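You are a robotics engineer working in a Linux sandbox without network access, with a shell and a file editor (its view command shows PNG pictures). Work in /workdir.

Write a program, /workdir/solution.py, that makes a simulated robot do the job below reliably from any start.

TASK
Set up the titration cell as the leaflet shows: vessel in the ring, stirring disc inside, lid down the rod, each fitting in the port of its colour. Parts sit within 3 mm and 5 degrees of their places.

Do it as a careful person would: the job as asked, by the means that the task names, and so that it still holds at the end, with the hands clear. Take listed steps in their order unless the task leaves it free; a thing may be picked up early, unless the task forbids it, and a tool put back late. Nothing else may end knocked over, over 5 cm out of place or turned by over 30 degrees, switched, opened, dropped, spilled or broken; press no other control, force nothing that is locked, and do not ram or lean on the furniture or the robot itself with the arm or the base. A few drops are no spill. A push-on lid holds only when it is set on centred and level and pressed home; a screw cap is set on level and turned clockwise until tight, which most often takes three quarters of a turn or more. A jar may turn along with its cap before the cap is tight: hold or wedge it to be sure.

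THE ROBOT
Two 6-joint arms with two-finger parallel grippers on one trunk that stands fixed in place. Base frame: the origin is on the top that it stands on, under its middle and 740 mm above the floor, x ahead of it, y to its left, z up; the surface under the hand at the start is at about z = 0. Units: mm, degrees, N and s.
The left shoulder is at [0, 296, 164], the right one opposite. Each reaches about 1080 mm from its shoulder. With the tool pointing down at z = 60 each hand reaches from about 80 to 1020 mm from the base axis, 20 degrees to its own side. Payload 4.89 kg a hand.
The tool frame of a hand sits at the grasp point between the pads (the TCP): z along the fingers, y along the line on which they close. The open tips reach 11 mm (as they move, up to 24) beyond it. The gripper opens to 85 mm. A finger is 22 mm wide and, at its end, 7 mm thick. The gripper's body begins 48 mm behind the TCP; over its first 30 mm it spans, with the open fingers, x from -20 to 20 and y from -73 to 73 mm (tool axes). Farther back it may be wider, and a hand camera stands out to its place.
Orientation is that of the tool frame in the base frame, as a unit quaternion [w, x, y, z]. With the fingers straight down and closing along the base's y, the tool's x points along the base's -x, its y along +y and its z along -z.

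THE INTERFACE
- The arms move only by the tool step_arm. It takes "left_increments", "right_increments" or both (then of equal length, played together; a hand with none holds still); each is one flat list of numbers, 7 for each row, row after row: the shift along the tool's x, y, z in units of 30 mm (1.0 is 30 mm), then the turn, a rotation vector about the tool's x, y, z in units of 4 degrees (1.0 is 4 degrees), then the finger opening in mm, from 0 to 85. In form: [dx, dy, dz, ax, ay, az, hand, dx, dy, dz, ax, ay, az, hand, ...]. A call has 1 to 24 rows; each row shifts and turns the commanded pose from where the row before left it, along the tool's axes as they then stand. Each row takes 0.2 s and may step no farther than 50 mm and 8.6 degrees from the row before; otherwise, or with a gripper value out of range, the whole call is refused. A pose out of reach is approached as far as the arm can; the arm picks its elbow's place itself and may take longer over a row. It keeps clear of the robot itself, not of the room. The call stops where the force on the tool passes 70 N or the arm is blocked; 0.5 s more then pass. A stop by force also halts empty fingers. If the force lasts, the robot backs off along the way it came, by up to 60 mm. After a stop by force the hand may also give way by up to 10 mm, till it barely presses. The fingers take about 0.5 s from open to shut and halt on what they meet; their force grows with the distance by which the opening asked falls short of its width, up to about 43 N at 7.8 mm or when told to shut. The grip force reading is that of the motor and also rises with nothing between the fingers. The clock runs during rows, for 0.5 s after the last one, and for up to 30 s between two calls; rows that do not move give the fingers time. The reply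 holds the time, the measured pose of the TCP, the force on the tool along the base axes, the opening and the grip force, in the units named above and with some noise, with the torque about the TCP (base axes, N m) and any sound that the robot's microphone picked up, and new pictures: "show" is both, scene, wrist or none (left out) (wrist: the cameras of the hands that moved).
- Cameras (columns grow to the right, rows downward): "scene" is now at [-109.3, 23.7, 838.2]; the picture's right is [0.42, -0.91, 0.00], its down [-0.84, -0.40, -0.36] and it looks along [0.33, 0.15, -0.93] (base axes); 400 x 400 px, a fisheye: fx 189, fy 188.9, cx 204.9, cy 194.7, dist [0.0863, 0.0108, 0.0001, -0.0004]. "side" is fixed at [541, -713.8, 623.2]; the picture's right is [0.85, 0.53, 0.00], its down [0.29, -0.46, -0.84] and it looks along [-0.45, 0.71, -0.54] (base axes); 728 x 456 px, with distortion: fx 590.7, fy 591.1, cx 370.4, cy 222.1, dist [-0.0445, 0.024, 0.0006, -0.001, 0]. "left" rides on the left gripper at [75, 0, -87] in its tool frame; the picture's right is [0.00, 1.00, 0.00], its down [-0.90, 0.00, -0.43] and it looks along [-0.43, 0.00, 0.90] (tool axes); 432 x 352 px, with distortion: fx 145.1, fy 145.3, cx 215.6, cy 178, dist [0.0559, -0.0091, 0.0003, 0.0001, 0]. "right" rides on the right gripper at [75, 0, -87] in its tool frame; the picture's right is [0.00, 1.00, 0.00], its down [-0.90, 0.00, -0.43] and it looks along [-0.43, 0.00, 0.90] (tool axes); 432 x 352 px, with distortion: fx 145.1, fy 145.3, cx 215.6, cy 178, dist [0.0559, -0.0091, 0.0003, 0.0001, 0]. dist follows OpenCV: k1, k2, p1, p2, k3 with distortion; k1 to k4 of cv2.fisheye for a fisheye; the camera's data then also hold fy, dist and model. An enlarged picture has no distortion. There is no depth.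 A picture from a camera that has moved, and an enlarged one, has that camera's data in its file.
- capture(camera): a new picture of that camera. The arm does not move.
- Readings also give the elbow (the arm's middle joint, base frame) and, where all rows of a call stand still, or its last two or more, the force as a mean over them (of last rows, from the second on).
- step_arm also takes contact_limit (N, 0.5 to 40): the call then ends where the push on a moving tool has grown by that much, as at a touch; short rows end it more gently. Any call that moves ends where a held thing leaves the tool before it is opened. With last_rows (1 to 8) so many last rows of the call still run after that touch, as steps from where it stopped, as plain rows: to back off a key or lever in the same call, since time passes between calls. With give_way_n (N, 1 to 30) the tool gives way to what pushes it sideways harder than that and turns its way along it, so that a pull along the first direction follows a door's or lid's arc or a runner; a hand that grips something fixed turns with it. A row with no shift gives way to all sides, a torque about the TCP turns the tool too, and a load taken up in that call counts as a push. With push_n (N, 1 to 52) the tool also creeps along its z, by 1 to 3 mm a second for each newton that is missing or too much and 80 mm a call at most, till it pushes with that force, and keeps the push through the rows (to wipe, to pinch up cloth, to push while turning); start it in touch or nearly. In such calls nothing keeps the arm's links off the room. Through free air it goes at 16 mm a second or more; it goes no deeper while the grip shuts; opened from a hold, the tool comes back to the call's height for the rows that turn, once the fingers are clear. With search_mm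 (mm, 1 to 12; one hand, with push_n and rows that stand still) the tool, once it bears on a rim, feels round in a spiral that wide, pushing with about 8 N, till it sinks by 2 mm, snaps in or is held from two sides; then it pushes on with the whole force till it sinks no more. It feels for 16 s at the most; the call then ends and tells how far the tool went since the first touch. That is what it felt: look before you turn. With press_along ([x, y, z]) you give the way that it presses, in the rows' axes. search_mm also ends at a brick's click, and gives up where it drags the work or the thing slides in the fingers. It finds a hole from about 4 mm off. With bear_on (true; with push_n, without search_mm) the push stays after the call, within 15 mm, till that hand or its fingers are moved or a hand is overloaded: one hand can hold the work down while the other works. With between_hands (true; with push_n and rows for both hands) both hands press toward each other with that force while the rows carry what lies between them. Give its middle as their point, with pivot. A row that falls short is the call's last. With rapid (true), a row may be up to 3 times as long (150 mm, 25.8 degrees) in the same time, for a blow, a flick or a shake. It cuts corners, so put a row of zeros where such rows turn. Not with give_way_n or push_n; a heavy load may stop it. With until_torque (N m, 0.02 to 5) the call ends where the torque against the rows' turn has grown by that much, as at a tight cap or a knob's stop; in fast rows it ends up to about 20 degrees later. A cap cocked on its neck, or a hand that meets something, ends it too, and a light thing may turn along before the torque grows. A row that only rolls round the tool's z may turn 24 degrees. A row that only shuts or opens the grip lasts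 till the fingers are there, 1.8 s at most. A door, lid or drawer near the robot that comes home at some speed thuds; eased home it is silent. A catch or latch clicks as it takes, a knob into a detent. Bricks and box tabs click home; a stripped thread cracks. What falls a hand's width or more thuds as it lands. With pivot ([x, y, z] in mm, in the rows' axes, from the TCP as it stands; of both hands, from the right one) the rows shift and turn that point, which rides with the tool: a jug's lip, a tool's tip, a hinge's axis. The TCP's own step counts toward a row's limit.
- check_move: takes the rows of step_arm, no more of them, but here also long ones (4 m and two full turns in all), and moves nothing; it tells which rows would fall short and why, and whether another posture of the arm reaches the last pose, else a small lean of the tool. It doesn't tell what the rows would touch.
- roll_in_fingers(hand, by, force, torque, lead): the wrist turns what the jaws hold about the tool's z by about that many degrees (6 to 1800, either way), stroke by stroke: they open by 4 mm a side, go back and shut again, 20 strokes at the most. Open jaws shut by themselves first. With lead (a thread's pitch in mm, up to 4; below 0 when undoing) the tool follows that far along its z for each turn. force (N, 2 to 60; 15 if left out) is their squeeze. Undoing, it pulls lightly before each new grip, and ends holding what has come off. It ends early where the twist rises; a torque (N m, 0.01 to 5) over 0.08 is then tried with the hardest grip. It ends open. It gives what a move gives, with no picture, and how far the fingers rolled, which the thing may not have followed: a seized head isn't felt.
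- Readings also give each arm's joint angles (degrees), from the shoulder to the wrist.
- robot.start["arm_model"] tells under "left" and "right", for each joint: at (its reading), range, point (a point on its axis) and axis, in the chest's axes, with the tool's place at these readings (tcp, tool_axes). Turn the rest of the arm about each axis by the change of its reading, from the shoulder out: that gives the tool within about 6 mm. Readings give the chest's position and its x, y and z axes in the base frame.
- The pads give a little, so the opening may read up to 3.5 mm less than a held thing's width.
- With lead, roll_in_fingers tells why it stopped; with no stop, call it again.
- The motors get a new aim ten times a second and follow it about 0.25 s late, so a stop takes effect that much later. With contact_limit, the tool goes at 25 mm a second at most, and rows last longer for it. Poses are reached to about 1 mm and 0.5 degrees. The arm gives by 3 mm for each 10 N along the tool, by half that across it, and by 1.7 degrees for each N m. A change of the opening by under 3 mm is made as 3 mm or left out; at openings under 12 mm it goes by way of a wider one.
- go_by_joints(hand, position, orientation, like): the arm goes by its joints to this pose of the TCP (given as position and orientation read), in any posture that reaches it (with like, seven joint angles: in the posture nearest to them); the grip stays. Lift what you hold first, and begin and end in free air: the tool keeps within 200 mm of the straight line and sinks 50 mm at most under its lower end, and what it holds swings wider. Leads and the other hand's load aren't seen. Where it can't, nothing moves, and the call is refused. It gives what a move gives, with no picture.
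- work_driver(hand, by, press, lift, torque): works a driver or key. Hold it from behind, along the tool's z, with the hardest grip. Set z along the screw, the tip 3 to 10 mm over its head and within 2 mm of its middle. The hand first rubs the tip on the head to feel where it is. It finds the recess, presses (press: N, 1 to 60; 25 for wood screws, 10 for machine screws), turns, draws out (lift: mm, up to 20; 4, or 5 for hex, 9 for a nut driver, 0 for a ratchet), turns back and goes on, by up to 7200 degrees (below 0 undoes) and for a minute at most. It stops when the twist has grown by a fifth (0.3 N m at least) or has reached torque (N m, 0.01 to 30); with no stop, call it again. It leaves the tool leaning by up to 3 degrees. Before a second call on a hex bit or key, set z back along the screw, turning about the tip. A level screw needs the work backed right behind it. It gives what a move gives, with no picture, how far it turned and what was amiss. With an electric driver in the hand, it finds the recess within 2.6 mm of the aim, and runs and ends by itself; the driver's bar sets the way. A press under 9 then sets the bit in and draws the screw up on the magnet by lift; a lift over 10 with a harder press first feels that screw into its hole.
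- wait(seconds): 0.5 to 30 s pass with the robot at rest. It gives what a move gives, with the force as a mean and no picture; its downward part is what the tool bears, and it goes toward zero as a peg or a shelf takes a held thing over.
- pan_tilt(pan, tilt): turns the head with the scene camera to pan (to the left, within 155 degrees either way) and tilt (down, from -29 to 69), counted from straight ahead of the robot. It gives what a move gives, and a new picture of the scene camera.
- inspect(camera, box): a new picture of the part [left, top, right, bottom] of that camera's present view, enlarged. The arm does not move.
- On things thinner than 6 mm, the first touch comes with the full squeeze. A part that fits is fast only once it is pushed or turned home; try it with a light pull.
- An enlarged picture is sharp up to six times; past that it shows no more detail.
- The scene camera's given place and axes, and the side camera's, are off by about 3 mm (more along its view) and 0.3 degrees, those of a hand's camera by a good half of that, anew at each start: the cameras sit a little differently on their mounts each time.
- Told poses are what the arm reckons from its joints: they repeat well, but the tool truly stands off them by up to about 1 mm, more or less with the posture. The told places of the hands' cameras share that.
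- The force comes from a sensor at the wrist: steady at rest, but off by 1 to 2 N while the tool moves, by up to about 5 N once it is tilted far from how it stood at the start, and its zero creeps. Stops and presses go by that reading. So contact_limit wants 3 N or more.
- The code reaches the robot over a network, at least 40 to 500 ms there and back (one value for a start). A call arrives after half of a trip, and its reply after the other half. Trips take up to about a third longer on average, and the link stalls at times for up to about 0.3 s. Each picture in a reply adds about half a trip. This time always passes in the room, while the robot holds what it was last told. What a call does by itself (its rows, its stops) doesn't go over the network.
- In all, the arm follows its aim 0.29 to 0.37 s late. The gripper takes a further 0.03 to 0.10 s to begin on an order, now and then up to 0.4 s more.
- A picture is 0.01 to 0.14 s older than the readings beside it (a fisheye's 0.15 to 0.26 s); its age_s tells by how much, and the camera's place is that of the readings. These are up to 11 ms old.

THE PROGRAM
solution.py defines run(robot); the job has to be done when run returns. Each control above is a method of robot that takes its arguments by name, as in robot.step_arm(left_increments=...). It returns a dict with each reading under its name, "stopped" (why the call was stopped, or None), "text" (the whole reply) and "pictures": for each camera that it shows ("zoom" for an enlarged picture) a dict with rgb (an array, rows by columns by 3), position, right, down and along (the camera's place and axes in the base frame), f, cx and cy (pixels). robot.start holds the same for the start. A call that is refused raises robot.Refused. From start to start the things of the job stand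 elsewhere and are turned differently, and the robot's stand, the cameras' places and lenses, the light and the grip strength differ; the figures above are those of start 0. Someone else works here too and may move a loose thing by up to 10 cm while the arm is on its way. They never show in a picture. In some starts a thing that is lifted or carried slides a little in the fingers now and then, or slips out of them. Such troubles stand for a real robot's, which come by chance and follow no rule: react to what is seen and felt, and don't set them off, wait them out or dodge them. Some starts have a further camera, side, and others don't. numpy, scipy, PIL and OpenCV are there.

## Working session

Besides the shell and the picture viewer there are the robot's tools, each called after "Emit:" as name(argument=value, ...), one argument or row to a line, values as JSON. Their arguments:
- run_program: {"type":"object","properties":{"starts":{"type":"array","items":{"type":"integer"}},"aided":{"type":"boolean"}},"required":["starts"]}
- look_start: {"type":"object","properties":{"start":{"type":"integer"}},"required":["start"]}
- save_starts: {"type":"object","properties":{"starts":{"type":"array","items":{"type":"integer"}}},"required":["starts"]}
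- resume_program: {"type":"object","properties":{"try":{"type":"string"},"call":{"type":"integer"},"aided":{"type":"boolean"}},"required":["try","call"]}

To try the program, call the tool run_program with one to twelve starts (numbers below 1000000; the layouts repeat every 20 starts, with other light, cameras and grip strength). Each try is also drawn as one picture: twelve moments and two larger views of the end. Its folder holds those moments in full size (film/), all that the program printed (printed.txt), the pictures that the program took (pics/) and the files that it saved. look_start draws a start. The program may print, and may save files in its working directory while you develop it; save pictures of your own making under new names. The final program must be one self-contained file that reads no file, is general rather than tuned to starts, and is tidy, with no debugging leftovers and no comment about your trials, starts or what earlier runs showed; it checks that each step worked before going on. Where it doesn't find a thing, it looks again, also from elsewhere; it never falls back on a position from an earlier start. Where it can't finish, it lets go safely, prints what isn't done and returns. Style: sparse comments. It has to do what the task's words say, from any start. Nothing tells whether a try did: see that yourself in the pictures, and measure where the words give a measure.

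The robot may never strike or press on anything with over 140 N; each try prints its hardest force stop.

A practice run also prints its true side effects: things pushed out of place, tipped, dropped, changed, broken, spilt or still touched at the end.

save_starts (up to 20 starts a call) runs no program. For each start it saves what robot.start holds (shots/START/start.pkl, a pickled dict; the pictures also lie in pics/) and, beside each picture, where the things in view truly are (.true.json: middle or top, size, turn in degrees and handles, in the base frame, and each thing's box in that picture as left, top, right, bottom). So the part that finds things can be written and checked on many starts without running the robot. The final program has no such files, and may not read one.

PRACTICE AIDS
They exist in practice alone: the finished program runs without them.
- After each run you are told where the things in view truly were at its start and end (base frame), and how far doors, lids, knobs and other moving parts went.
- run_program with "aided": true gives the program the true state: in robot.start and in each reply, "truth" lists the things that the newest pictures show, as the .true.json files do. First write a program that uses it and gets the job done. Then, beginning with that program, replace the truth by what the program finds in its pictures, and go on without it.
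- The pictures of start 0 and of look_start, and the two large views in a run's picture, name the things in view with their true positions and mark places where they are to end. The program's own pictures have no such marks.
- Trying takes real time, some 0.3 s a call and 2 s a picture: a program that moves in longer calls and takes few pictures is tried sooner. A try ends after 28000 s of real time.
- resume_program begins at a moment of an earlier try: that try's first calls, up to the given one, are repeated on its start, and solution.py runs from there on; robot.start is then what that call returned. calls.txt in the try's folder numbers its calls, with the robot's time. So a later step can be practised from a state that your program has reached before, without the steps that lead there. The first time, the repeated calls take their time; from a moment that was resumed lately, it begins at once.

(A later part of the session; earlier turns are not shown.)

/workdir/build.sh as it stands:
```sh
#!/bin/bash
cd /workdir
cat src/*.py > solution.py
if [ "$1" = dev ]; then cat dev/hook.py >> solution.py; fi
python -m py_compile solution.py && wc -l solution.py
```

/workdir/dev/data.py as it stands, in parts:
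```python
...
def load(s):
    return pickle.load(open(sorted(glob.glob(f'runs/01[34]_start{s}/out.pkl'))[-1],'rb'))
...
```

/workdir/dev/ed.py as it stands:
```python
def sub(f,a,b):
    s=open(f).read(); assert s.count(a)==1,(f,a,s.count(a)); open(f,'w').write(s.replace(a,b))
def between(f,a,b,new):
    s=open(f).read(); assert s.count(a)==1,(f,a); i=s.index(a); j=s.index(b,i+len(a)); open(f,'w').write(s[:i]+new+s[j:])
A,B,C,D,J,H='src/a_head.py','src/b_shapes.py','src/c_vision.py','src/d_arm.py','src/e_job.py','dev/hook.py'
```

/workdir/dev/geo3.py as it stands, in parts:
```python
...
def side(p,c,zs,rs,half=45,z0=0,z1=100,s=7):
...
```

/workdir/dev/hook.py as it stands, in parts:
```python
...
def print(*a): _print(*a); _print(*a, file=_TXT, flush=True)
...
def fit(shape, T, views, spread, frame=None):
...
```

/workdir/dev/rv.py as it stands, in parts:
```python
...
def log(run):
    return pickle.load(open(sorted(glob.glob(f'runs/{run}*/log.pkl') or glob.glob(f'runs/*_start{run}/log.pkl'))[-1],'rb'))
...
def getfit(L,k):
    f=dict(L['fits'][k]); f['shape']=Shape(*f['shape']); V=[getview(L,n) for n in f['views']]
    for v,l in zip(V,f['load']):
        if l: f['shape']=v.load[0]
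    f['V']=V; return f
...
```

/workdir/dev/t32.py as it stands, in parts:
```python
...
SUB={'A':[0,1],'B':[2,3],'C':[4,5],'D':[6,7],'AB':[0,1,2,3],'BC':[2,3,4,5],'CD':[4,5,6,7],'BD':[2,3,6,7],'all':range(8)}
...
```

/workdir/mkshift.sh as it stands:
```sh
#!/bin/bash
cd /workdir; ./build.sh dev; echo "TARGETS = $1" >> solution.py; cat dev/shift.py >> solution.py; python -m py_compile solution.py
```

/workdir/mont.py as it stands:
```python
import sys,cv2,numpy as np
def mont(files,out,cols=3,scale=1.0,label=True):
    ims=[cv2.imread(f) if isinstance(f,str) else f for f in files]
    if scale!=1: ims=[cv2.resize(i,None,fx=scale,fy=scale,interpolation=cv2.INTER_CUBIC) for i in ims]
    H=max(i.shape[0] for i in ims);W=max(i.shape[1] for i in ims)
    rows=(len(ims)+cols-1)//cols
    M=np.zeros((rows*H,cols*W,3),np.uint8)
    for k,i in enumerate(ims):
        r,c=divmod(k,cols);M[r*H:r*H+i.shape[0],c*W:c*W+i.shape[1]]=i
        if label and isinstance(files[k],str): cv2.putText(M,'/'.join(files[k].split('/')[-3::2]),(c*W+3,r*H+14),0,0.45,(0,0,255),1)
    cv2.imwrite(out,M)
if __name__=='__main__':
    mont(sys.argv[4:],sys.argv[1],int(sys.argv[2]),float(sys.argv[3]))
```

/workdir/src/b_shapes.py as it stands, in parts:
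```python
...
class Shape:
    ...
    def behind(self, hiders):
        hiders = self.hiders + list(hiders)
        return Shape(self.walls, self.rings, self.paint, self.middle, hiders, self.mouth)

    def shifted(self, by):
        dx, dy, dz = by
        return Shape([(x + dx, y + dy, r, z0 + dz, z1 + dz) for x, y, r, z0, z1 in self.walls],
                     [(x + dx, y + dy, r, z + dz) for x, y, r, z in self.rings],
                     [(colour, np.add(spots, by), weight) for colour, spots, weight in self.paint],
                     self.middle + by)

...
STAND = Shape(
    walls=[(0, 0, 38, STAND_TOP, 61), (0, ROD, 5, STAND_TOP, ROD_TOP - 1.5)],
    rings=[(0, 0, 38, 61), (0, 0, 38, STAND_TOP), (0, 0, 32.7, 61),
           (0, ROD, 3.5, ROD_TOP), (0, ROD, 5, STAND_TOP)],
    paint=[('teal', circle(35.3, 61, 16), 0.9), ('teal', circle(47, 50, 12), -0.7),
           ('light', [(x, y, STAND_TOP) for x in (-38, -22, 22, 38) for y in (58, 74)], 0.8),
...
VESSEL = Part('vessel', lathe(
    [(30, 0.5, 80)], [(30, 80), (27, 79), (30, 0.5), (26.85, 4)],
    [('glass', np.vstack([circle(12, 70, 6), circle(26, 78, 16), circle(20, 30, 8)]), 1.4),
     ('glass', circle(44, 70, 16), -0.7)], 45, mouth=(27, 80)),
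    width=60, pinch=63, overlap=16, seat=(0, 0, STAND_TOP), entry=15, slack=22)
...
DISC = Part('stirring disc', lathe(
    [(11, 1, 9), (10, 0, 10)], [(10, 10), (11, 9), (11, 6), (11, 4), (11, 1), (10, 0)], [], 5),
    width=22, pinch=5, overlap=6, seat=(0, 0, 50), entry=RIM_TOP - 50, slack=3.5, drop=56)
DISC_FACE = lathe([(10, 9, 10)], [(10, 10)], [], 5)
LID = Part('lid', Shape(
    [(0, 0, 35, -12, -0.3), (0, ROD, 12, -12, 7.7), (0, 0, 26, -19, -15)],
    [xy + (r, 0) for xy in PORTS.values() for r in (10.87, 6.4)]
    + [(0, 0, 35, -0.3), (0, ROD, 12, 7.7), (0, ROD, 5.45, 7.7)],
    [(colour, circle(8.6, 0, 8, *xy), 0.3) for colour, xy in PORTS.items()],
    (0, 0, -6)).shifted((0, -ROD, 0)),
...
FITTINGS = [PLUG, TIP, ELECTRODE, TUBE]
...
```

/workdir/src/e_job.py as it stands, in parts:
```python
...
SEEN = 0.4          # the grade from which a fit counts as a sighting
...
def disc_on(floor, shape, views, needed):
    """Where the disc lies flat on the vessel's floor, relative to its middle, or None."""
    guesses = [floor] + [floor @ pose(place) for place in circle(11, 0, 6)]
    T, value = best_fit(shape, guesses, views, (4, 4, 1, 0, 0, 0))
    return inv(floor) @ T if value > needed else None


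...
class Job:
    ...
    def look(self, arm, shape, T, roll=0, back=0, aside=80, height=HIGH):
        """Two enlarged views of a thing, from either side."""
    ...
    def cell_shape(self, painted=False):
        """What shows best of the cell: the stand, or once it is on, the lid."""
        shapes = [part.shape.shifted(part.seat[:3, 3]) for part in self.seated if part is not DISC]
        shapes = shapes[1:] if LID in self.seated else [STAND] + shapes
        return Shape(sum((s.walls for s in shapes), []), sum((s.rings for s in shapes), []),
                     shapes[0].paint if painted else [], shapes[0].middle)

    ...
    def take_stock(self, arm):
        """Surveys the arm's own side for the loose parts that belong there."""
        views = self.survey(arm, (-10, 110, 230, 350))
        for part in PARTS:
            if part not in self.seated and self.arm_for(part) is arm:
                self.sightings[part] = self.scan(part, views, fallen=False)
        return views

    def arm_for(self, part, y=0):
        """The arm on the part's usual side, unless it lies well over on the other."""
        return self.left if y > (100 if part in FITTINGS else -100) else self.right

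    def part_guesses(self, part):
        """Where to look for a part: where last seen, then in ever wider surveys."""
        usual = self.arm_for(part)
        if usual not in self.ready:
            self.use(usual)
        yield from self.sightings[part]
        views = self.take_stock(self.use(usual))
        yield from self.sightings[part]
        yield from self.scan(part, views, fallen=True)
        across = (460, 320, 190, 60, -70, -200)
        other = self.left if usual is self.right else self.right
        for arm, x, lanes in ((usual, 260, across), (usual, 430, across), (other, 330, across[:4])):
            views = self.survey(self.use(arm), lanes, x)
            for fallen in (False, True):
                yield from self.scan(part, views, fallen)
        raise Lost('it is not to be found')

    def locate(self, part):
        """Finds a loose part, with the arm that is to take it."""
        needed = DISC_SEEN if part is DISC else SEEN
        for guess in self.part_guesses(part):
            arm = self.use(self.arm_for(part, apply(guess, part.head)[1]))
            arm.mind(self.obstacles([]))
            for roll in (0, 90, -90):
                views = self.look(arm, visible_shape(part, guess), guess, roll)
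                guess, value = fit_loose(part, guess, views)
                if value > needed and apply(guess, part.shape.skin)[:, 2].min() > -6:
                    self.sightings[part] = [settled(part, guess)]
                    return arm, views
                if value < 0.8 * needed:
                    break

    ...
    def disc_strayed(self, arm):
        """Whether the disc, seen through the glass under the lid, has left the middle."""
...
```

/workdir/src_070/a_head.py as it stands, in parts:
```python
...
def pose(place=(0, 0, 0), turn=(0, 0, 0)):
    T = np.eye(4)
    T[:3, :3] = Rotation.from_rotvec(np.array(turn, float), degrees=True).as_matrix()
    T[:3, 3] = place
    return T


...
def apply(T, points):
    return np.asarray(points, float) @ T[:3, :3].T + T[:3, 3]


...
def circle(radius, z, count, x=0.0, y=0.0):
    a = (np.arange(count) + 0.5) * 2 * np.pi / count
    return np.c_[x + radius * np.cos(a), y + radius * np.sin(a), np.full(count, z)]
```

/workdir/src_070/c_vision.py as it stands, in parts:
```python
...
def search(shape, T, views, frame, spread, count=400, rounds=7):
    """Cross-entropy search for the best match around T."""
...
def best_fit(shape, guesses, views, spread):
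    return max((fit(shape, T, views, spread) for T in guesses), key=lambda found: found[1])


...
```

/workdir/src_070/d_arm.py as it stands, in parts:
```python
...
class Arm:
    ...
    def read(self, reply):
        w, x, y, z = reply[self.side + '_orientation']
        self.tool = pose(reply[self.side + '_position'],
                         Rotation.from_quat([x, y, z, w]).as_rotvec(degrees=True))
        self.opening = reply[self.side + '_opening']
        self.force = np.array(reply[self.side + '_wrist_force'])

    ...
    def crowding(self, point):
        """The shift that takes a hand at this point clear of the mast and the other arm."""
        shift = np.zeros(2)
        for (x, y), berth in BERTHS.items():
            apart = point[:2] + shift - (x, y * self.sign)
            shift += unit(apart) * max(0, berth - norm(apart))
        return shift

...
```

```bash
cd /workdir && sed -n 22,60p runs/073_start54/log.txt | cut -c1-190; grep -n -B6 "did not close" runs/072_start74/log.txt | cut -c1-190; sed -n 72,82p runs/073_start54/calls.txt | cut -c1-260
```

```text
[ 55    87]   fit#35 insert v[18] g0.74 at [183.2  -4.9   0. ] tilt 0.0 hd -171.9 moved [ 0.2 -0.3  0. ]
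[ 58    94] play stopped in row 5 (left hand): TOUCH {'contact_limit': 4} at [183.8  -4.6 111.6] F [-0.9, -0.3, 1.0] (0.0s)
[ 58    94] lower vessel left 0.1 xy [0.5 0.3] F [-0.9, -0.3, 1.0] (0.0s)
[ 59    95]       truth titration vessel base [183.  -5.  86.] 53.0 0
[ 59    95] release 82 -> 82.7 (0.0s)
[ 65   102]   fit#36 find_cell v[19, 20] g0.77 at [182.9  -4.8   0. ] tilt 0.0 hd -171.8 moved [-0.4  0.1  0. ]
[ 65   102] offset_from_seat vessel [-0.6 -0.4  0.2 -0.1 -0.  -0. ] g0.82 #38 (0.4s)
[ 69   107] locate stirring disc [194.8 288.6  10.1   0.    0.    0. ] g0.94 #108 (5.1s)
[ 70   107] plan_grasp stirring disc bite 5.0 tool [196.1 288.2  38.1] tilt 20 lean 20 roll -9 swing -5/60 (1.8s)
[ 74   123]   fit#109 pick v[23] g0.90 at [195.3 288.1   9.8] tilt 1.4 hd -0.0 moved [ 0.4 -0.4 -0.3]
[ 74   123]   fit#110 pick v[21, 22, 23] g0.92 at [194.9 288.2  10.5] tilt 0.0 hd 0.0 moved [ 0.2 -0.3  0.4]
[ 77   129]       truth stirring disc base [186. 274.  13.] 91.0 0
[ 77   129] play stopped in row 2 (left hand): the force on the tool passed its limit a {} at [196.2 288.5  39.7] F [-0.8, 0.1, 0.6] (0.0s)
[ 78   130]       truth stirring disc base [179. 257.  13.] 83.0 0
stirring disc: the fingers did not close on it
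[ 87   140] scan stirring disc False [180.  257.5   6. ] g0.00 (0.2s)
[ 87   140] scan lid False [292.7 149.   25.8] g0.81 [255.3 254.8  31.1] g0.17 (5.3s)
[ 91   150] locate stirring disc [178.9 257.7   9.6   0.    0.    0. ] g0.94 #186 (10.1s)
[ 92   150] plan_grasp stirring disc bite 5.0 tool [180.2 257.4  37.7] tilt 20 lean 20 roll -2 swing -13/60 (1.9s)
[ 96   165]   fit#187 pick v[30] g0.91 at [179.3 257.1   9.6] tilt 1.4 hd -0.0 moved [ 0.3 -0.6 -0. ]
[ 96   165]   fit#188 pick v[28, 29, 30] g0.91 at [179.  257.2  10.1] tilt 0.0 hd 0.0 moved [ 0.1 -0.5  0.4]
[ 99   171] take stirring disc opening 21.6 held [ -7.    0.   26.2  21.  158.9   3.6] (0.0s)
[100   172]       truth stirring disc HAND [-5.5 -0.4 23.4] 84.0 0
[102   176]       truth stirring disc HAND [-5.6  0.1 23.1] 81.0 20
[103   176]   fit#189 sight_load v[31] g0.65 at [198.  241.5 177.4] tilt 20.0 hd -2.5 moved [-0.5  0.  -0.4 -0.  -0.  -0. ]
[103   176]   fit#190 sight_load v[31] g0.71 at [199.1 241.2 175.6] tilt 20.0 hd -2.5 moved [-0.1  0.  -2.4  0.  -0.  -0. ]
[103   176]   fit#191 sight_load v[31] g0.72 at [199.  241.2 175.8] tilt 20.0 hd -2.5 moved [-0.1  0.  -2.3  0.  -0.  -0. ]
[107   180] free_spot [258.6 240.5   8. ] (0.1s)
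[108   180] easiest [260.9 240.5  35. ] tilt 20 roll 8 (0.1s)
[109   182]       truth stirring disc HAND [-5.9 -0.4 23.3] 99.0 0
[112   192] play stopped in row 8 (left hand): TOUCH {'contact_limit': 5} at [261.8 240.7  36.7] F [-0.5, 0.3, 1.6] (0.0s)
[114   195]       truth stirring disc base [259. 241.  13.] 99.0 0
[114   195] release 40 -> 40.0 (0.0s)
[120   203]   fit#192 find_cell v[34, 35] g0.70 at [183.2  -4.9   0. ] tilt 0.0 hd -172.1 moved [ 0.4 -0.1  0. ]
[120   203] offset_from_seat stirring disc None g0.32 #200 (0.7s)
[124   208] locate stirring disc [259.  241.6  10.6   0.    0.    0. ] g0.94 #270 (4.5s)
[125   208] plan_grasp stirring disc bite 6.5 tool [259.  241.6  36.4] tilt 0 lean 0 roll -18 swing -12/60 (4.2s)
[129   225]   fit#271 pick v[38] g0.86 at [258.7 241.1   9.9] tilt 0.5 hd -0.0 moved [-0.4 -0.6 -0.8]
[129   225]   fit#272 pick v[36, 37, 38] g0.88 at [258.6 241.2  10.4] tilt 0.0 hd -0.0 moved [-0.5 -0.4 -0.2]
28-[ 65   101] offset_from_seat vessel [ 0.2 -0.3 -0.   0.   0.1  0. ] g0.84 #38 (0.4s)
29-[ 69   106] locate stirring disc [195.  288.3   8.    0.    0.    0. ] g0.92 #108 (4.2s)
30-[ 70   106] plan_grasp stirring disc bite 5.0 tool [196.3 287.9  36.1] tilt 20 lean 20 roll -9 swing -5/60 (1.5s)
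31-[ 74   121]   fit#109 pick v[23] g0.92 at [195.1 287.9   8.6] tilt 1.3 hd -0.0 moved [ 0.  -0.4  0.6]
32-[ 74   121]   fit#110 pick v[21, 22, 23] g0.90 at [195.  288.    8.4] tilt 0.0 hd 0.0 moved [ 0.  -0.3  0.4]
33-[ 75   125]       truth stirring disc base [185. 238.  13.] 44.0 0
34:stirring disc: the fingers did not close on it
72 121.7 s step_arm
73 122.8 s step_arm
74 122.9 s inspect
75 126.5 s step_arm
76 127.8 s step_arm
77 128.8 s step_arm
78 130.5 s step_arm
79 132.9 s step_arm
80 135.6 s step_arm
81 135.7 s inspect
82 137.2 s step_arm
```

```bash
cd /workdir && for r in 073_start47 073_start51 072_start69 072_start76; do echo == $r; grep -n -B3 -A1 "truth titration stand" runs/$r/log.txt | cut -c1-150 | head -8; done; echo; grep -l "did not close\|has been moved" runs/0[4-7]*/log.txt | while read f; do echo == $f; grep -B3 "did not close\|has been moved" $f | cut -c1-140 | head -5; done
```

```text
== 073_start47
1:[ 13    28]       truth titration stand base [ 344. -108.   80.] 104.0 0
2-[ 36    77] calibrate left [-1.45, -0.44, -1.59, -0.06, 0.02, 0.07] cell [ 358.4 -104.5    0.    -0.    -0.   103.6] (17.0s)
== 073_start51
1:[ 13    30]       truth titration stand base [168. -37.  80.] 147.0 0
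2-[ 37    85] calibrate left [-0.21, 0.35, -0.26, -0.09, -0.01, -0.02] cell [174.8 -25.4  -0.    0.   -0.  146.8] (16.9s)
== 072_start69
1:[ 13    28]       truth titration stand base [241. -20.  80.] 102.0 0
2-[ 36    78] calibrate left [-1.48, 1.39, -1.99, -0.09, 0.05, 0.05] cell [254.7 -16.6  -0.   -0.   -0.  102.4] (14.9s)
== 072_start76
1:[ 13    27]       truth titration stand base [169. -31.  80.] -65.0 0
2-[ 38    72] calibrate left [-0.57, 1.54, 2.93, -0.01, 0.02, 0.07] cell [156.5 -37.5   0.   -0.   -0.  -65.3] (16.3s)

== runs/044_start71/log.txt
[ 68   120] plan_grasp stirring disc tray 645 bite 5.0 tool [192.6 327.4  36.1] tilt 30 lean 30 roll -15 swing 2/88 (0.5s)
[ 72   135]   fit#110 pick v[23] g0.84 at [188.6 328.2   7.1] tilt 0.4 hd 0.0 moved [ 0.4 -0.4 -0.9]
[ 72   135]   fit#111 pick v[21, 22, 23] g0.82 at [188.3 328.3   8. ] tilt 0.0 hd -0.0 moved [ 0.1 -0.2  0. ]
stirring disc: the fingers did not close on it
== runs/059_start64/log.txt
[317   474]   fit#491 pick v[104] g0.42 at [281.8 211.   31.8] tilt 155.0 hd -73.1 moved [ 0.1  2.  -0.1]
[317   474]   fit#492 pick v[102, 103, 104] g0.38 at [280.4 209.6  32.1] tilt 150.3 hd -57.9 moved [ 0.1 -0.   0.9]
[318   477] play stopped in row 12 (left hand): the force on the tool changed by as muc {'contact_limit': 5} at [291.5 217.2  41.2] F [-0.1,
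dosing tip: the fingers did not close on it
--
== runs/059_start65/log.txt
[ 66    97] plan_grasp stirring disc bite 5.5 tool [275.6 313.8  35.5] tilt 5 lean 5 roll -7 swing 7/60 (2.0s)
[ 68   110]       truth stirring disc base [333. 277.  13.] -86.0 0
[ 70   110]   fit#109 pick v[23] g-0.01 at [273.8 313.8   8.9] tilt 0.0 hd 0.0 moved [-0.2  0.  -0.1]
stirring disc: it has been moved
== runs/061_start68/log.txt
[ 68   130]       truth stirring disc base [288. 371.  13.] -104.0 0
[ 69   131]       truth stirring disc base [293. 346.  13.] -103.0 0
[ 70   131]   fit#109 pick v[23] g0.01 at [277.3 425.4   9.5] tilt 0.1 hd 0.0 moved [-0.2 -1.3 -0.1]
stirring disc: it has been moved
== runs/063_start66/log.txt
[161   368] locate vessel [592.  490.  -14.2 -17.8   1.1 171.8] g0.50 #1190 (76.3s)
[162   368] plan_grasp vessel bite 32.0 tool [578.  491.4  49.7] tilt 31 lean 20 roll -0 swing 26/60 (0.2s)
[165   377]   fit#1191 pick v[69] g0.18 at [597.1 487.7 -11.2] tilt 15.7 hd 172.7 moved [ 2.2 -2.3  2.3]
vessel: it has been moved
--
== runs/064_start67/log.txt
[ 33    64] plan_grasp vessel bite 31.5 tool [302.5 218.4  74.2] tilt 0 lean 0 roll -0 swing -15/60 (1.3s)
[ 35    73]       truth titration vessel base [290. 190.  48.] -102.0 0
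[ 36    73]   fit#25 pick v[13] g-0.03 at [300.6 216.9   8.5] tilt 1.0 hd 0.0 moved [-1.6 -2.3 -0.1]
vessel: it has been moved
== runs/065_start73/log.txt
[ 32    51] plan_grasp vessel bite 31.5 tool [347.  328.4  73.4] tilt 0 lean 0 roll 7 swing 8/60 (1.2s)
[ 34    59]       truth titration vessel base [292. 294.  48.] -87.0 0
[ 35    59]   fit#25 pick v[13] g-0.00 at [345.7 328.2   7.4] tilt 2.7 hd 0.0 moved [-2.8 -1.7 -0.5]
vessel: it has been moved
== runs/072_start74/log.txt
[ 74   121]   fit#109 pick v[23] g0.92 at [195.1 287.9   8.6] tilt 1.3 hd -0.0 moved [ 0.  -0.4  0.6]
[ 74   121]   fit#110 pick v[21, 22, 23] g0.90 at [195.  288.    8.4] tilt 0.0 hd 0.0 moved [ 0.  -0.3  0.4]
[ 75   125]       truth stirring disc base [185. 238.  13.] 44.0 0
stirring disc: the fingers did not close on it
== runs/073_start54/log.txt
[ 77   129]       truth stirring disc base [186. 274.  13.] 91.0 0
[ 77   129] play stopped in row 2 (left hand): the force on the tool passed its limit a {} at [196.2 288.5  39.7] F [-0.8, 0.1, 0.6] (0.0s)
[ 78   130]       truth stirring disc base [179. 257.  13.] 83.0 0
stirring disc: the fingers did not close on it
```

```bash
cd /workdir && cat > dev/t33.py <<'E'
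exec(open('dev/rv.py').read().split("if __name__")[0])
import re
from multiprocessing import Pool
cases=[]
for d in sorted(glob.glob('runs/073_*')):
    for l in open(d+'/log.txt'):
        if 'disc_strayed' in l: cases.append((d,int(re.search(r'#(\d+)',l)[1])))
TRUE={'40':(-1,0),'41':(0,0),'43':(-1,0),'47':(1,0),'48':(0,0),'49':(1,0),'51':(1,0),'54':(-1,0),'55':(1,1),'56':(0,0),'57':(0,1),'42':(0,0)}
def one(c):
    L=pickle.load(open(c[0]+'/log.pkl','rb')); f=getfit(L,c[1]); j=c[1]
    while L['fits'][j-1]['who']=='disc_on': j-=1
    floor=L['fits'][j]['T0']; cell=floor@inv(DISC.seat); V=f['V'][4:]
    hid=VESSEL.shape.shifted((0,0,46)).walls+LID.shape.shifted(LID.seat[:3,3]).walls
    st=STAND.behind(hid); st.paint=[]
    c2,g=fit(st,cell,V,(1.5,1.5,0,0,0,0))
    T,v=best_fit(f['shape'],[floor]+[floor@pose(p) for p in circle(11,0,6)],V,(4,4,1,0,0,0))
    t=np.array(TRUE[c[0][-2:]])
    return c[0][-2:],(T-cell)[:2,3],(T-c2)[:2,3],t,v,g
with Pool(2) as p: R=p.map(one,cases)
for r in R:
    if norm(r[1])<5: print(r[0],r[1],r[2],r[3],'%.2f %.2f'%r[4:],'| %.1f %.1f'%(norm(r[1]),norm(r[2])))
E
python dev/t33.py
```

```text
40 [ 0.07 -0.55] [0.36 1.04] [-1  0] 0.44 0.45 | 0.6 1.1
41 [-0.27  0.92] [-0.14  0.31] [0 0] 0.69 0.51 | 1.0 0.3
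42 [0.37 2.4 ] [0.87 2.71] [0 0] 0.44 0.39 | 2.4 2.8
43 [ 0.66 -1.81] [ 0.01 -0.55] [-1  0] 0.57 0.58 | 1.9 0.6
47 [0.75 0.43] [ 1.01 -0.01] [1 0] 0.55 0.55 | 0.9 1.0
48 [0.73 0.21] [0.63 0.71] [0 0] 0.68 0.57 | 0.8 0.9
49 [1.33 0.5 ] [ 1.69 -0.85] [1 0] 0.39 0.40 | 1.4 1.9
51 [-0.05  0.2 ] [0.53 0.5 ] [1 0] 0.64 0.48 | 0.2 0.7
54 [-0.35  0.77] [ 0.24 -0.09] [-1  0] 0.40 0.42 | 0.8 0.3
55 [0.15 1.2 ] [0.88 0.93] [1 1] 0.72 0.57 | 1.2 1.3
56 [0.77 0.05] [ 0.71 -0.02] [0 0] 0.70 0.69 | 0.8 0.7
57 [0.41 1.83] [0.32 2.97] [0 1] 0.47 0.39 | 1.9 3.0
```

```bash
cd /workdir && sed -i "s/^SUB=.*/SUB={'AD':[0,1,6,7],'ABD':[0,1,2,3,6,7]}/" dev/t32.py && cat >> dev/t32.py <<'E'
for c,r in zip(cases,R): print(c[0][-2:],*['%.2f/%.2f'%r[n][:2] for n in SUB])
E
python dev/t32.py; python dev/rv.py 073_start40:v77,v78,v83,v84 073_start49:v116,v117,v122,v123 2>&1 | tail -1; python - <<'E'
import pickle
for r,k in (('40',274),('49',391),('54',563)):
    L=pickle.load(open(f'/workdir/runs/073_start{r}/log.pkl','rb')); print(L['fits'][k]['views'])
E
```

```text
AD true min 0.41 med 0.56 | false max 0.26 | margin min 0.23 | err max 0.5
ABD true min 0.39 med 0.55 | false max 0.45 | margin min 0.12 | err max 0.8
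40 0.47/0.00 0.44/0.00
41 0.63/0.19 0.63/0.17
41 0.69/0.00 0.64/0.00
42 0.48/0.00 0.45/0.00
43 0.61/0.00 0.56/0.45
47 0.53/0.19 0.54/0.14
47 0.56/0.00 0.54/0.00
48 0.69/0.00 0.69/0.00
49 0.48/0.24 0.47/0.22
49 0.49/0.00 0.40/0.00
51 0.71/0.00 0.71/0.00
54 0.58/0.26 0.62/0.22
54 0.41/0.00 0.39/0.27
55 0.72/0.00 0.68/0.00
56 0.77/0.00 0.76/0.00
57 0.48/0.25 0.55/0.23
57 0.51/0.00 0.47/0.00
[69, 70, 71, 72, 73, 74, 75, 76]
[110, 111, 112, 113, 114, 115, 116, 117]
[126, 127, 128, 129, 130, 131, 132, 133]
```

```bash
cd /workdir && python - <<'E'
exec(open('dev/ed.py').read())
between(J,"    def disc_strayed(self, arm):","    # ------",'''    def disc_strayed(self, arm):
        """Whether the disc, faint behind the glass under the lid, has clearly left the middle."""
        floor = self.cell @ DISC.seat
        views = [view for back, aside in ((50, 165), (-30, 180))
                 for view in self.look(arm, VESSEL.shape, floor, 0, back, aside, height=0)]
        hiders = self.cell_shape().shifted(-DISC.seat[:3, 3]).walls
        offset = disc_on(floor, DISC_FACE.behind(hiders), views, 0.8 * SEEN)
        return offset is not None and norm(offset[:2, 3]) > 4

''')
E
./build.sh dev; rm -rf src_073; cp -r src src_073; sed -n 1,200p runs/067_start67/log.txt | grep -n "" | sed -n '/offset_from_seat stirring disc \[/,$p' | grep -v "sight_load\|rock" | cut -c1-230 | head -70
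```

```text
1643 solution.py
46:[101   222] offset_from_seat stirring disc [-0.2  0.4  0.4  0.   0.   0. ] g0.92 #128 (0.4s)
47:[105   230]   fit#129 locate v[31, 32] g0.92 at [252.5  83.6  28. ] tilt 0.6 hd 113.6 moved [0.6 0.8 0.8]
48:[105   230] locate lid [252.5  83.7  27.7   0.    0.  113.6] g0.92 #129 (0.2s)
49:[106   230] reaches left hand would fall short: row 2, 3 (row 2: the arm would meet the other arm; short by 18.0 mm and 3.0 degrees; no clear posture reaches the last pose from here) (0.0s)
50:[107   230] reaches left hand would fall short: row 2, 3 (row 2: the arm would meet the other arm; short by 4.0 mm and 0.0 degrees; no clear posture reaches the last pose from here) (0.0s)
51:[108   230] reaches left hand would fall short: row 3 (row 3: the arm would meet the other arm; short by 45.0 mm and 0.0 degrees; no clear posture reaches the last pose from here; it does with the tool turned by [-28.0,  (0.0s)
52:[109   230] reaches left hand would fall short: row 2, 3 (row 2: the arm would meet the other arm; short by 28.0 mm and 5.0 degrees; no clear posture reaches the last pose from here) (0.0s)
53:[110   230] reaches left hand would fall short: row 4 (row 4: the arm would meet the other arm; short by 28.0 mm and 0.0 degrees; no clear posture reaches the last pose from here; it does with the tool turned by [8.0, 13 (0.0s)
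54:[111   230] reaches left hand would fall short: row 2, 3 (row 2: the arm would meet the other arm; short by 16.0 mm and 1.0 degrees; no clear posture reaches the last pose from here) (0.0s)
55:[112   230] reaches left hand would fall short: row 2, 3 (row 2: the arm would meet the other arm; short by 4.0 mm and 0.0 degrees; no clear posture reaches the last pose from here) (0.0s)
56:[113   230] reaches left hand would fall short: row 3 (row 3: the arm would meet the other arm; short by 45.0 mm and 0.0 degrees; another posture of the arm reaches the last pose) (0.0s)
57:[114   230] reaches left hand would fall short: row 4 (row 4: the arm would meet the other arm; short by 25.0 mm and 0.0 degrees; no clear posture reaches the last pose from here; it does with the tool turned by [-14.0,  (0.0s)
58:[115   230] reaches left hand would fall short: row 3 (row 3: the arm would meet the other arm; short by 21.0 mm and 0.0 degrees; no clear posture reaches the last pose from here; it does with the tool turned by [-14.0,  (0.0s)
59:[116   230] reaches left hand would fall short: row 4 (row 4: the arm would meet the other arm; short by 45.0 mm and 0.0 degrees; another posture of the arm reaches the last pose) (0.0s)
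60:[117   230] reaches left hand would fall short: row 2, 3 (row 2: the arm would meet the other arm; short by 29.0 mm and 7.0 degrees; no clear posture reaches the last pose from here) (0.0s)
61:[118   230] reaches left hand would fall short: row 4 (row 4: the arm would meet the other arm; short by 53.0 mm and 1.0 degrees; no clear posture reaches the last pose from here) (0.0s)
62:[119   230] reaches left hand would fall short: row 2, 3 (row 2: the arm would meet the other arm; short by 5.0 mm and 0.0 degrees; no clear posture reaches the last pose from here) (0.0s)
63:[120   230] reaches left hand would fall short: row 2, 3 (row 2: the arm would meet the other arm; short by 4.0 mm and 0.0 degrees; no clear posture reaches the last pose from here) (0.0s)
64:[121   230] reaches left hand would fall short: row 3 (row 3: the arm would meet the other arm; short by 48.0 mm and 0.0 degrees; another posture of the arm reaches the last pose) (0.0s)
65:[122   230] reaches left hand would fall short: row 3 (row 3: the arm would meet the other arm; short by 27.0 mm and 0.0 degrees; no clear posture reaches the last pose from here; it does with the tool turned by [-15.0,  (0.0s)
66:[124   230] plan_grasp lid bite 18.5 tool [258.2  88.2  38.4] tilt 30 lean 30 roll 56 swing -21/60 (0.4s)
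67:[128   249]   fit#130 pick v[33] g0.90 at [253.2  83.2  27.8] tilt 0.3 hd 113.6 moved [ 0.8 -0.5 -0.1]
68:[128   249]   fit#131 pick v[31, 32, 33] g0.88 at [252.5  83.6  27.7] tilt 0.0 hd 113.6 moved [ 0.1 -0.1 -0.1]
69:[131   257]       truth cell lid base [293. 104.  22.] 117.0 1
70:[131   257] take lid opening 23.7 held [  2.3   0.   12.   94.  122.3  24.9] (0.0s)
71:[132   258]       truth cell lid HAND [-39.2  -8.9  -4.4] 117.0 1
72:[134   263]       truth cell lid HAND [-39.4  -8.6  -4.6] 97.0 31
76:[136   263] reaches left hand would fall short: row 3 (row 3: the arm would meet the other arm; short by 3.0 mm and 0.0 degrees; no clear posture reaches the last pose from here; it does with the tool turned by [-13.0, - (0.0s)
77:[140   270]   fit#135 find_cell v[35, 36] g0.72 at [ 237.1 -218.5    0. ] tilt 0.0 hd 102.2 moved [ 0.   0.2 -0. ]
78:[142   274]       truth cell lid HAND [-39.2  -8.1  -4.4] 99.0 4
82:lid: the left arm did not get where it was going
83:[153   298]       truth cell lid HAND [-38.8  -8.4  -5.2] 95.0 30
87:[155   298] reaches left hand would fall short: row 2 (row 2: the arm would meet the other arm; short by 3.0 mm and 0.0 degrees; no clear posture reaches the last pose from here; it does with the tool turned by [-13.0, - (0.0s)
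88:[159   305]   fit#142 find_cell v[40, 41] g0.68 at [ 236.9 -218.3    0. ] tilt 0.0 hd 102.0 moved [-0.2  0.1 -0. ]
89:[160   305] reaches left hand would fall short: row 3 (row 3: the arm would meet the other arm; short by 3.0 mm and 0.0 degrees; no clear posture reaches the last pose from here; it does with the tool turned by [-13.0, - (0.0s)
90:[161   310]       truth cell lid HAND [-38.9  -8.5  -4.3] 110.0 4
91:[164   321] play stopped in row 9 (left hand): TOUCH {'contact_limit': 5} at [257.1  86.6  34.7] F [-0.1, -0.8, 0.6] (0.0s)
92:[166   324]       truth cell lid base [294.  99.  22.] 110.0 0
93:[166   324] release 42 -> 42.0 (0.0s)
94:lid: it could not be brought to its seat as it was held
95:[172   334]   fit#143 find_cell v[42, 43] g0.81 at [ 236.7 -218.6    0. ] tilt 0.0 hd 101.9 moved [-0.2 -0.2  0. ]
96:[172   334] offset_from_seat lid None g0.01 #145 (0.5s)
97:[176   342]   fit#146 locate v[44, 45] g0.92 at [252.   84.1  28.1] tilt 0.5 hd 110.1 moved [ 2.4 -2.7  2.6]
98:[176   342] locate lid [251.9  84.1  27.7   0.    0.  110.1] g0.92 #146 (0.3s)
99:[177   342] reaches left hand would fall short: row 2, 3 (row 2: the arm would meet the other arm; short by 18.0 mm and 3.0 degrees; no clear posture reaches the last pose from here) (0.0s)
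100:[178   342] reaches left hand would fall short: row 2, 3 (row 2: the arm would meet the other arm; short by 12.0 mm and 1.0 degrees; no clear posture reaches the last pose from here) (0.0s)
101:[179   342] reaches left hand would fall short: row 2, 3 (row 2: the arm would meet the other arm; short by 4.0 mm and 1.0 degrees; no clear posture reaches the last pose from here; it does with the tool turned by [-28.0 (0.0s
102:[180   342] reaches left hand would fall short: row 2, 3 (row 2: the arm would meet the other arm; short by 28.0 mm and 5.0 degrees; no clear posture reaches the last pose from here; it does with the tool turned by [-28. (0.0s
103:[181   342] reaches left hand would fall short: row 4 (row 4: the arm would meet the other arm; short by 53.0 mm and 0.0 degrees; no clear posture reaches the last pose from here; it does with the tool turned by [-29.0,  (0.0s
104:[182   342] reaches left hand would fall short: row 2, 3 (row 2: the arm would meet the other arm; short by 27.0 mm and 1.0 degrees; no clear posture reaches the last pose from here) (0.0s)
105:[183   342] reaches left hand would fall short: row 2, 3 (row 2: the arm would meet the other arm; short by 12.0 mm and 1.0 degrees; no clear posture reaches the last pose from here) (0.0s)
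106:[184   342] reaches left hand would fall short: row 2, 3 (row 2: the arm would meet the other arm; short by 4.0 mm and 1.0 degrees; no clear posture reaches the last pose from here; it does with the tool turned by [-13.0 (0.0s
107:[185   342] reaches left hand would fall short: row 3 (row 3: the arm would meet the other arm; short by 22.0 mm and 0.0 degrees; no clear posture reaches the last pose from here; it does with the tool turned by [-14.0,  (0.0s
108:[186   342] reaches left hand would fall short: row 4 (row 4: the arm would meet the other arm; short by 25.0 mm and 0.0 degrees; no clear posture reaches the last pose from here; it does with the tool turned by [-14.0,  (0.0s
109:[187   342] reaches left hand would fall short: row 4 (row 4: the arm would meet the other arm; short by 54.0 mm and 1.0 degrees; another posture of the arm reaches the last pose) (0.0s)
110:[188   342] reaches left hand would fall short: row 2, 3 (row 2: the arm would meet the other arm; short by 29.0 mm and 7.0 degrees; no clear posture reaches the last pose from here; it does with the tool turned by [1.0, (0.0s
111:[189   342] reaches left hand would fall short: row 3, 4 (row 3: the arm would meet the other arm; short by 9.0 mm and 4.0 degrees; no clear posture reaches the last pose from here) (0.0s)
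112:[190   342] reaches left hand would fall short: row 2, 3 (row 2: the arm would meet the other arm; short by 17.0 mm and 1.0 degrees; no clear posture reaches the last pose from here) (0.0s)
113:[191   342] reaches left hand would fall short: row 2, 3 (row 2: the arm would meet the other arm; short by 12.0 mm and 2.0 degrees; no clear posture reaches the last pose from here) (0.0s)
114:[192   342] reaches left hand would fall short: row 2, 3 (row 2: the arm would meet the other arm; short by 4.0 mm and 1.0 degrees; no clear posture reaches the last pose from here; it does with the tool turned by [-11.0 (0.0s
115:[193   342] reaches left hand would fall short: row 3 (row 3: the arm would meet the other arm; short by 28.0 mm and 0.0 degrees; no clear posture reaches the last pose from here; it does with the tool turned by [-15.0,  (0.0s
116:[195   342] plan_grasp lid bite 18.5 tool [257.9  88.3  38.4] tilt 30 lean 30 roll 53 swing -22/60 (0.5s)
117:[199   361]   fit#147 pick v[46] g0.89 at [252.5  84.   28.1] tilt 0.7 hd 110.1 moved [ 0.5 -0.1 -0.3]
118:[199   361]   fit#148 pick v[44, 45, 46] g0.91 at [252.   84.   27.8] tilt 0.0 hd 110.1 moved [ 0.1 -0.   0.1]
119:[202   369]       truth cell lid base [294. 103.  22.] 114.0 1
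120:[202   369] take lid opening 23.7 held [  1.9   0.   13.6  94.1 122.2  25. ] (0.0s)
121:[203   370]       truth cell lid HAND [-39.7  -8.6  -3.4] 114.0 1
122:[205   375]       truth cell lid HAND [-39.6  -8.8  -3.9] 94.0 30
126:[212   383]   fit#152 find_cell v[48, 49] g0.80 at [ 236.6 -218.5    0. ] tilt 0.0 hd 101.8 moved [-0.1  0.1  0. ]
127:[214   386]       truth cell lid HAND [-40.1  -9.1  -3.6] 102.0 3
```

```bash
cd /workdir && python - <<'E'
exec(open('dev/ed.py').read())
between(J,"    def arm_for(self, part, y=0):","    def part_guesses",'''    def arms_for(self, part):
        """The arm on the part's usual side, and the other."""
        return (self.right, self.left) if part in FITTINGS else (self.left, self.right)

    def arm_for(self, part, place):
        """The usual arm, unless the part or its seat lies well over on the other's side."""
        ends = place, apply(self.cell, part.seat[:3, 3])
        return min(self.arms_for(part), key=lambda arm: (
            sum(norm(arm.crowding(end)) for end in ends) + max(0, -arm.sign * place[1] - 100) / 3))

''')
sub(J,"self.arm_for(part) is arm:","self.arms_for(part)[0] is arm:")
sub(J,"        usual = self.arm_for(part)\n","        usual, other = self.arms_for(part)\n")
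sub(J,"        other = self.left if usual is self.right else self.right\n","")
sub(J,"self.arm_for(part, apply(guess, part.head)[1])","self.arm_for(part, apply(guess, part.head))")
E
./mkshift.sh "[((307,-170),(222,-222)), ((239,-67),(178,-146)), ((225,-16),(125,-16)), ((343,-113),(262,-172))]"
```

```text
1648 solution.py
```

Emit:
run_program(
  starts=[67,76,71,77],
  aided=true,
)

```text
start 67: the program ran to its end; ended at 465 s after 261 calls; force stops 0; side effects: none; picture: runs/074_start67/film.png
truly, at the start (base frame, mm): titration stand middle [307.0, -170.0, 80.0], turned 106.0 degrees; titration vessel middle [303.0, 218.0, 48.0], turned -102.0 degrees; stirring disc middle [239.0, 232.0, 13.0], turned -102.0 degrees; cell lid middle [294.0, 101.0, 22.0], turned 114.0 degrees; septum plug middle [307.0, -420.0, 76.0], turned -95.0 degrees; dosing tip middle [314.0, -336.0, 61.0], turned -95.0 degrees; platinum electrode middle [303.0, -462.0, 69.0], turned -95.0 degrees; drying tube middle [310.0, -378.0, 102.0], turned -95.0 degrees; titration cell leaflet middle [534.0, -131.0, 133.0], turned -85.0 degrees; cell parts holder middle [263.0, 165.0, 4.0], turned -102.0 degrees; lens wipe box middle [590.0, -610.0, 35.0], turned -97.0 degrees
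truly, at the end (base frame, mm): titration stand middle [224.0, -222.0, 80.0], turned 102.0 degrees; titration vessel middle [238.0, -219.0, 86.0], turned -135.0 degrees; stirring disc middle [239.0, -218.0, 55.0], turned -128.0 degrees; cell lid middle [217.0, -223.0, 133.0], turned 102.0 degrees; septum plug middle [307.0, -420.0, 76.0], turned -95.0 degrees; dosing tip middle [314.0, -336.0, 61.0], turned -95.0 degrees; platinum electrode middle [303.0, -462.0, 69.0], turned -95.0 degrees; drying tube middle [310.0, -378.0, 102.0], turned -95.0 degrees; label tape roll middle [590.0, 390.0, 10.0], turned -90.0 degrees; titration cell leaflet middle [534.0, -131.0, 133.0], turned -85.0 degrees
septum plug: there is no way to take hold of it
septum plug: there is no way to take hold of it
septum plug: there is no way to take hold of it
septum plug: there is no way to take hold of it
septum plug: there is no way to take hold of it
septum plug: there is no way to take hold of it
septum plug: there is no way to take hold of it
septum plug: there is no way to take hold of it
septum plug: there is no way to take hold of it
septum plug: there is no way to take hold of it
septum plug: there is no way to take hold of it
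septum plug: there is no way to take hold of it
septum plug: there is no way to take hold of it
septum plug: there is no way to take hold of it
septum plug: there is no way to take hold of it
septum plug: there is no way to take hold of it
septum plug: there is no way to take hold of it
septum plug: there is no way to take hold of it
septum plug: there is no way to take hold of it
septum plug: there is no way to take hold of it
Not done: septum plug, dosing tip, platinum electrode, drying tube
views 89 cpu 45

start 76: the program crashed; ended at 13 s after 12 calls; force stops 0; side effects: tc base is still touched; picture: runs/074_start76/film.png
truly, at the start (base frame, mm): titration stand middle [239.0, -67.0, 80.0], turned -68.0 degrees; titration vessel middle [330.0, 220.0, 48.0], turned -34.0 degrees; stirring disc middle [235.0, 211.0, 13.0], turned -89.0 degrees; cell lid middle [315.0, 83.0, 22.0], turned -172.0 degrees; septum plug middle [287.0, -311.0, 76.0], turned -90.0 degrees; dosing tip middle [286.0, -227.0, 61.0], turned -90.0 degrees; platinum electrode middle [287.0, -353.0, 69.0], turned -90.0 degrees; drying tube middle [286.0, -269.0, 102.0], turned -90.0 degrees; titration cell leaflet middle [509.0, -129.0, 133.0], turned -94.0 degrees; fitting holder middle [282.0, -290.0, 37.0], turned -90.0 degrees; lens wipe box middle [590.0, -560.0, 35.0], turned -97.0 degrees
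truly, at the end (base frame, mm): titration stand middle [172.0, -58.0, 80.0], turned -69.0 degrees; titration vessel middle [330.0, 220.0, 48.0], turned -34.0 degrees; stirring disc middle [235.0, 211.0, 13.0], turned -89.0 degrees; cell lid middle [315.0, 83.0, 22.0], turned -172.0 degrees; septum plug middle [287.0, -311.0, 76.0], turned -90.0 degrees; dosing tip middle [286.0, -227.0, 61.0], turned -90.0 degrees; platinum electrode middle [287.0, -353.0, 69.0], turned -90.0 degrees; drying tube middle [286.0, -269.0, 102.0], turned -90.0 degrees; fitting holder middle [282.0, -290.0, 37.0], turned -90.0 degrees; cell parts holder middle [274.0, 152.0, 4.0], turned -89.0 degrees; titration cell leaflet middle [509.0, -129.0, 133.0], turned -94.0 degrees
Traceback (most recent call last):
  File "solution.py", line 1665, in run
    job.travel(L, tool); L.go(rise(3) @ tool, 10); L.go(tool, 3, 8); L.set_grip(0)
                         ~~~~^^^^^^^^^^^^^^^^^^^^
  File "solution.py", line 724, in go
    raise Trouble(f'the {self.side} arm did not get where it was going')
<run_path>.Trouble: the left arm did not get where it was going

start 71: the program ran to its end; ended at 891 s after 490 calls; force stops 0; side effects: none; picture: runs/074_start71/film.png
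truly, at the start (base frame, mm): titration stand middle [225.0, -16.0, 80.0], turned 146.0 degrees; titration vessel middle [263.0, 278.0, 48.0], turned 78.0 degrees; stirring disc middle [188.0, 327.0, 10.0], turned 23.0 degrees; cell lid middle [188.0, 151.0, 22.0], turned -66.0 degrees; septum plug middle [207.0, -311.0, 76.0], turned -93.0 degrees; dosing tip middle [212.0, -227.0, 61.0], turned -93.0 degrees; platinum electrode middle [205.0, -353.0, 69.0], turned -93.0 degrees; drying tube middle [210.0, -269.0, 102.0], turned -93.0 degrees; lens wipe box middle [540.0, -510.0, 35.0], turned -97.0 degrees; titration cell leaflet middle [455.0, 0.0, 133.0], turned -97.0 degrees; fitting holder middle [205.0, -290.0, 37.0], turned -93.0 degrees
truly, at the end (base frame, mm): titration stand middle [123.0, -17.0, 80.0], turned 151.0 degrees; titration vessel middle [130.0, -5.0, 86.0], turned 55.0 degrees; stirring disc middle [130.0, -4.0, 55.0], turned 9.0 degrees; cell lid middle [149.0, 3.0, 133.0], turned -67.0 degrees; septum plug middle [113.0, 1.0, 140.0], turned -99.0 degrees; dosing tip middle [123.0, -22.0, 125.0], turned -39.0 degrees; platinum electrode middle [136.0, 11.0, 133.0], turned -26.0 degrees; drying tube middle [146.0, -12.0, 166.0], turned 20.0 degrees; lens wipe box middle [540.0, -510.0, 35.0], turned -97.0 degrees
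stirring disc: the fingers did not close on it
lid: the stand is not to be found
The cell is set up.
views 139 cpu 99

start 77: the program ran to its end; ended at 591 s after 387 calls; force stops 0; side effects: none; picture: runs/074_start77/film.png
truly, at the start (base frame, mm): titration stand middle [343.0, -114.0, 80.0], turned 70.0 degrees; titration vessel middle [346.0, 266.0, 48.0], turned 56.0 degrees; stirring disc middle [288.0, 183.0, 13.0], turned 112.0 degrees; cell lid middle [314.0, 80.0, 19.0], turned -155.0 degrees; septum plug middle [294.0, -369.0, 76.0], turned -84.0 degrees; dosing tip middle [285.0, -285.0, 61.0], turned -84.0 degrees; platinum electrode middle [299.0, -411.0, 69.0], turned -84.0 degrees; drying tube middle [289.0, -327.0, 102.0], turned -84.0 degrees; titration cell leaflet middle [569.0, -120.0, 133.0], turned -83.0 degrees; lens wipe box middle [640.0, -560.0, 35.0], turned -97.0 degrees; cell parts holder middle [299.0, 194.0, 4.0], turned -80.0 degrees; fitting holder middle [288.0, -348.0, 37.0], turned -84.0 degrees
truly, at the end (base frame, mm): titration stand middle [321.0, -137.0, 80.0], turned 67.0 degrees; titration vessel middle [334.0, -142.0, 86.0], turned 2.0 degrees; stirring disc middle [334.0, -143.0, 55.0], turned 54.0 degrees; cell lid middle [315.0, -134.0, 133.0], turned 66.0 degrees; septum plug middle [341.0, -159.0, 140.0], turned -1.0 degrees; dosing tip middle [351.0, -137.0, 125.0], turned 44.0 degrees; platinum electrode middle [318.0, -150.0, 133.0], turned -63.0 degrees; drying tube middle [328.0, -126.0, 166.0], turned -18.0 degrees
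The cell is set up.
views 109 cpu 62
```

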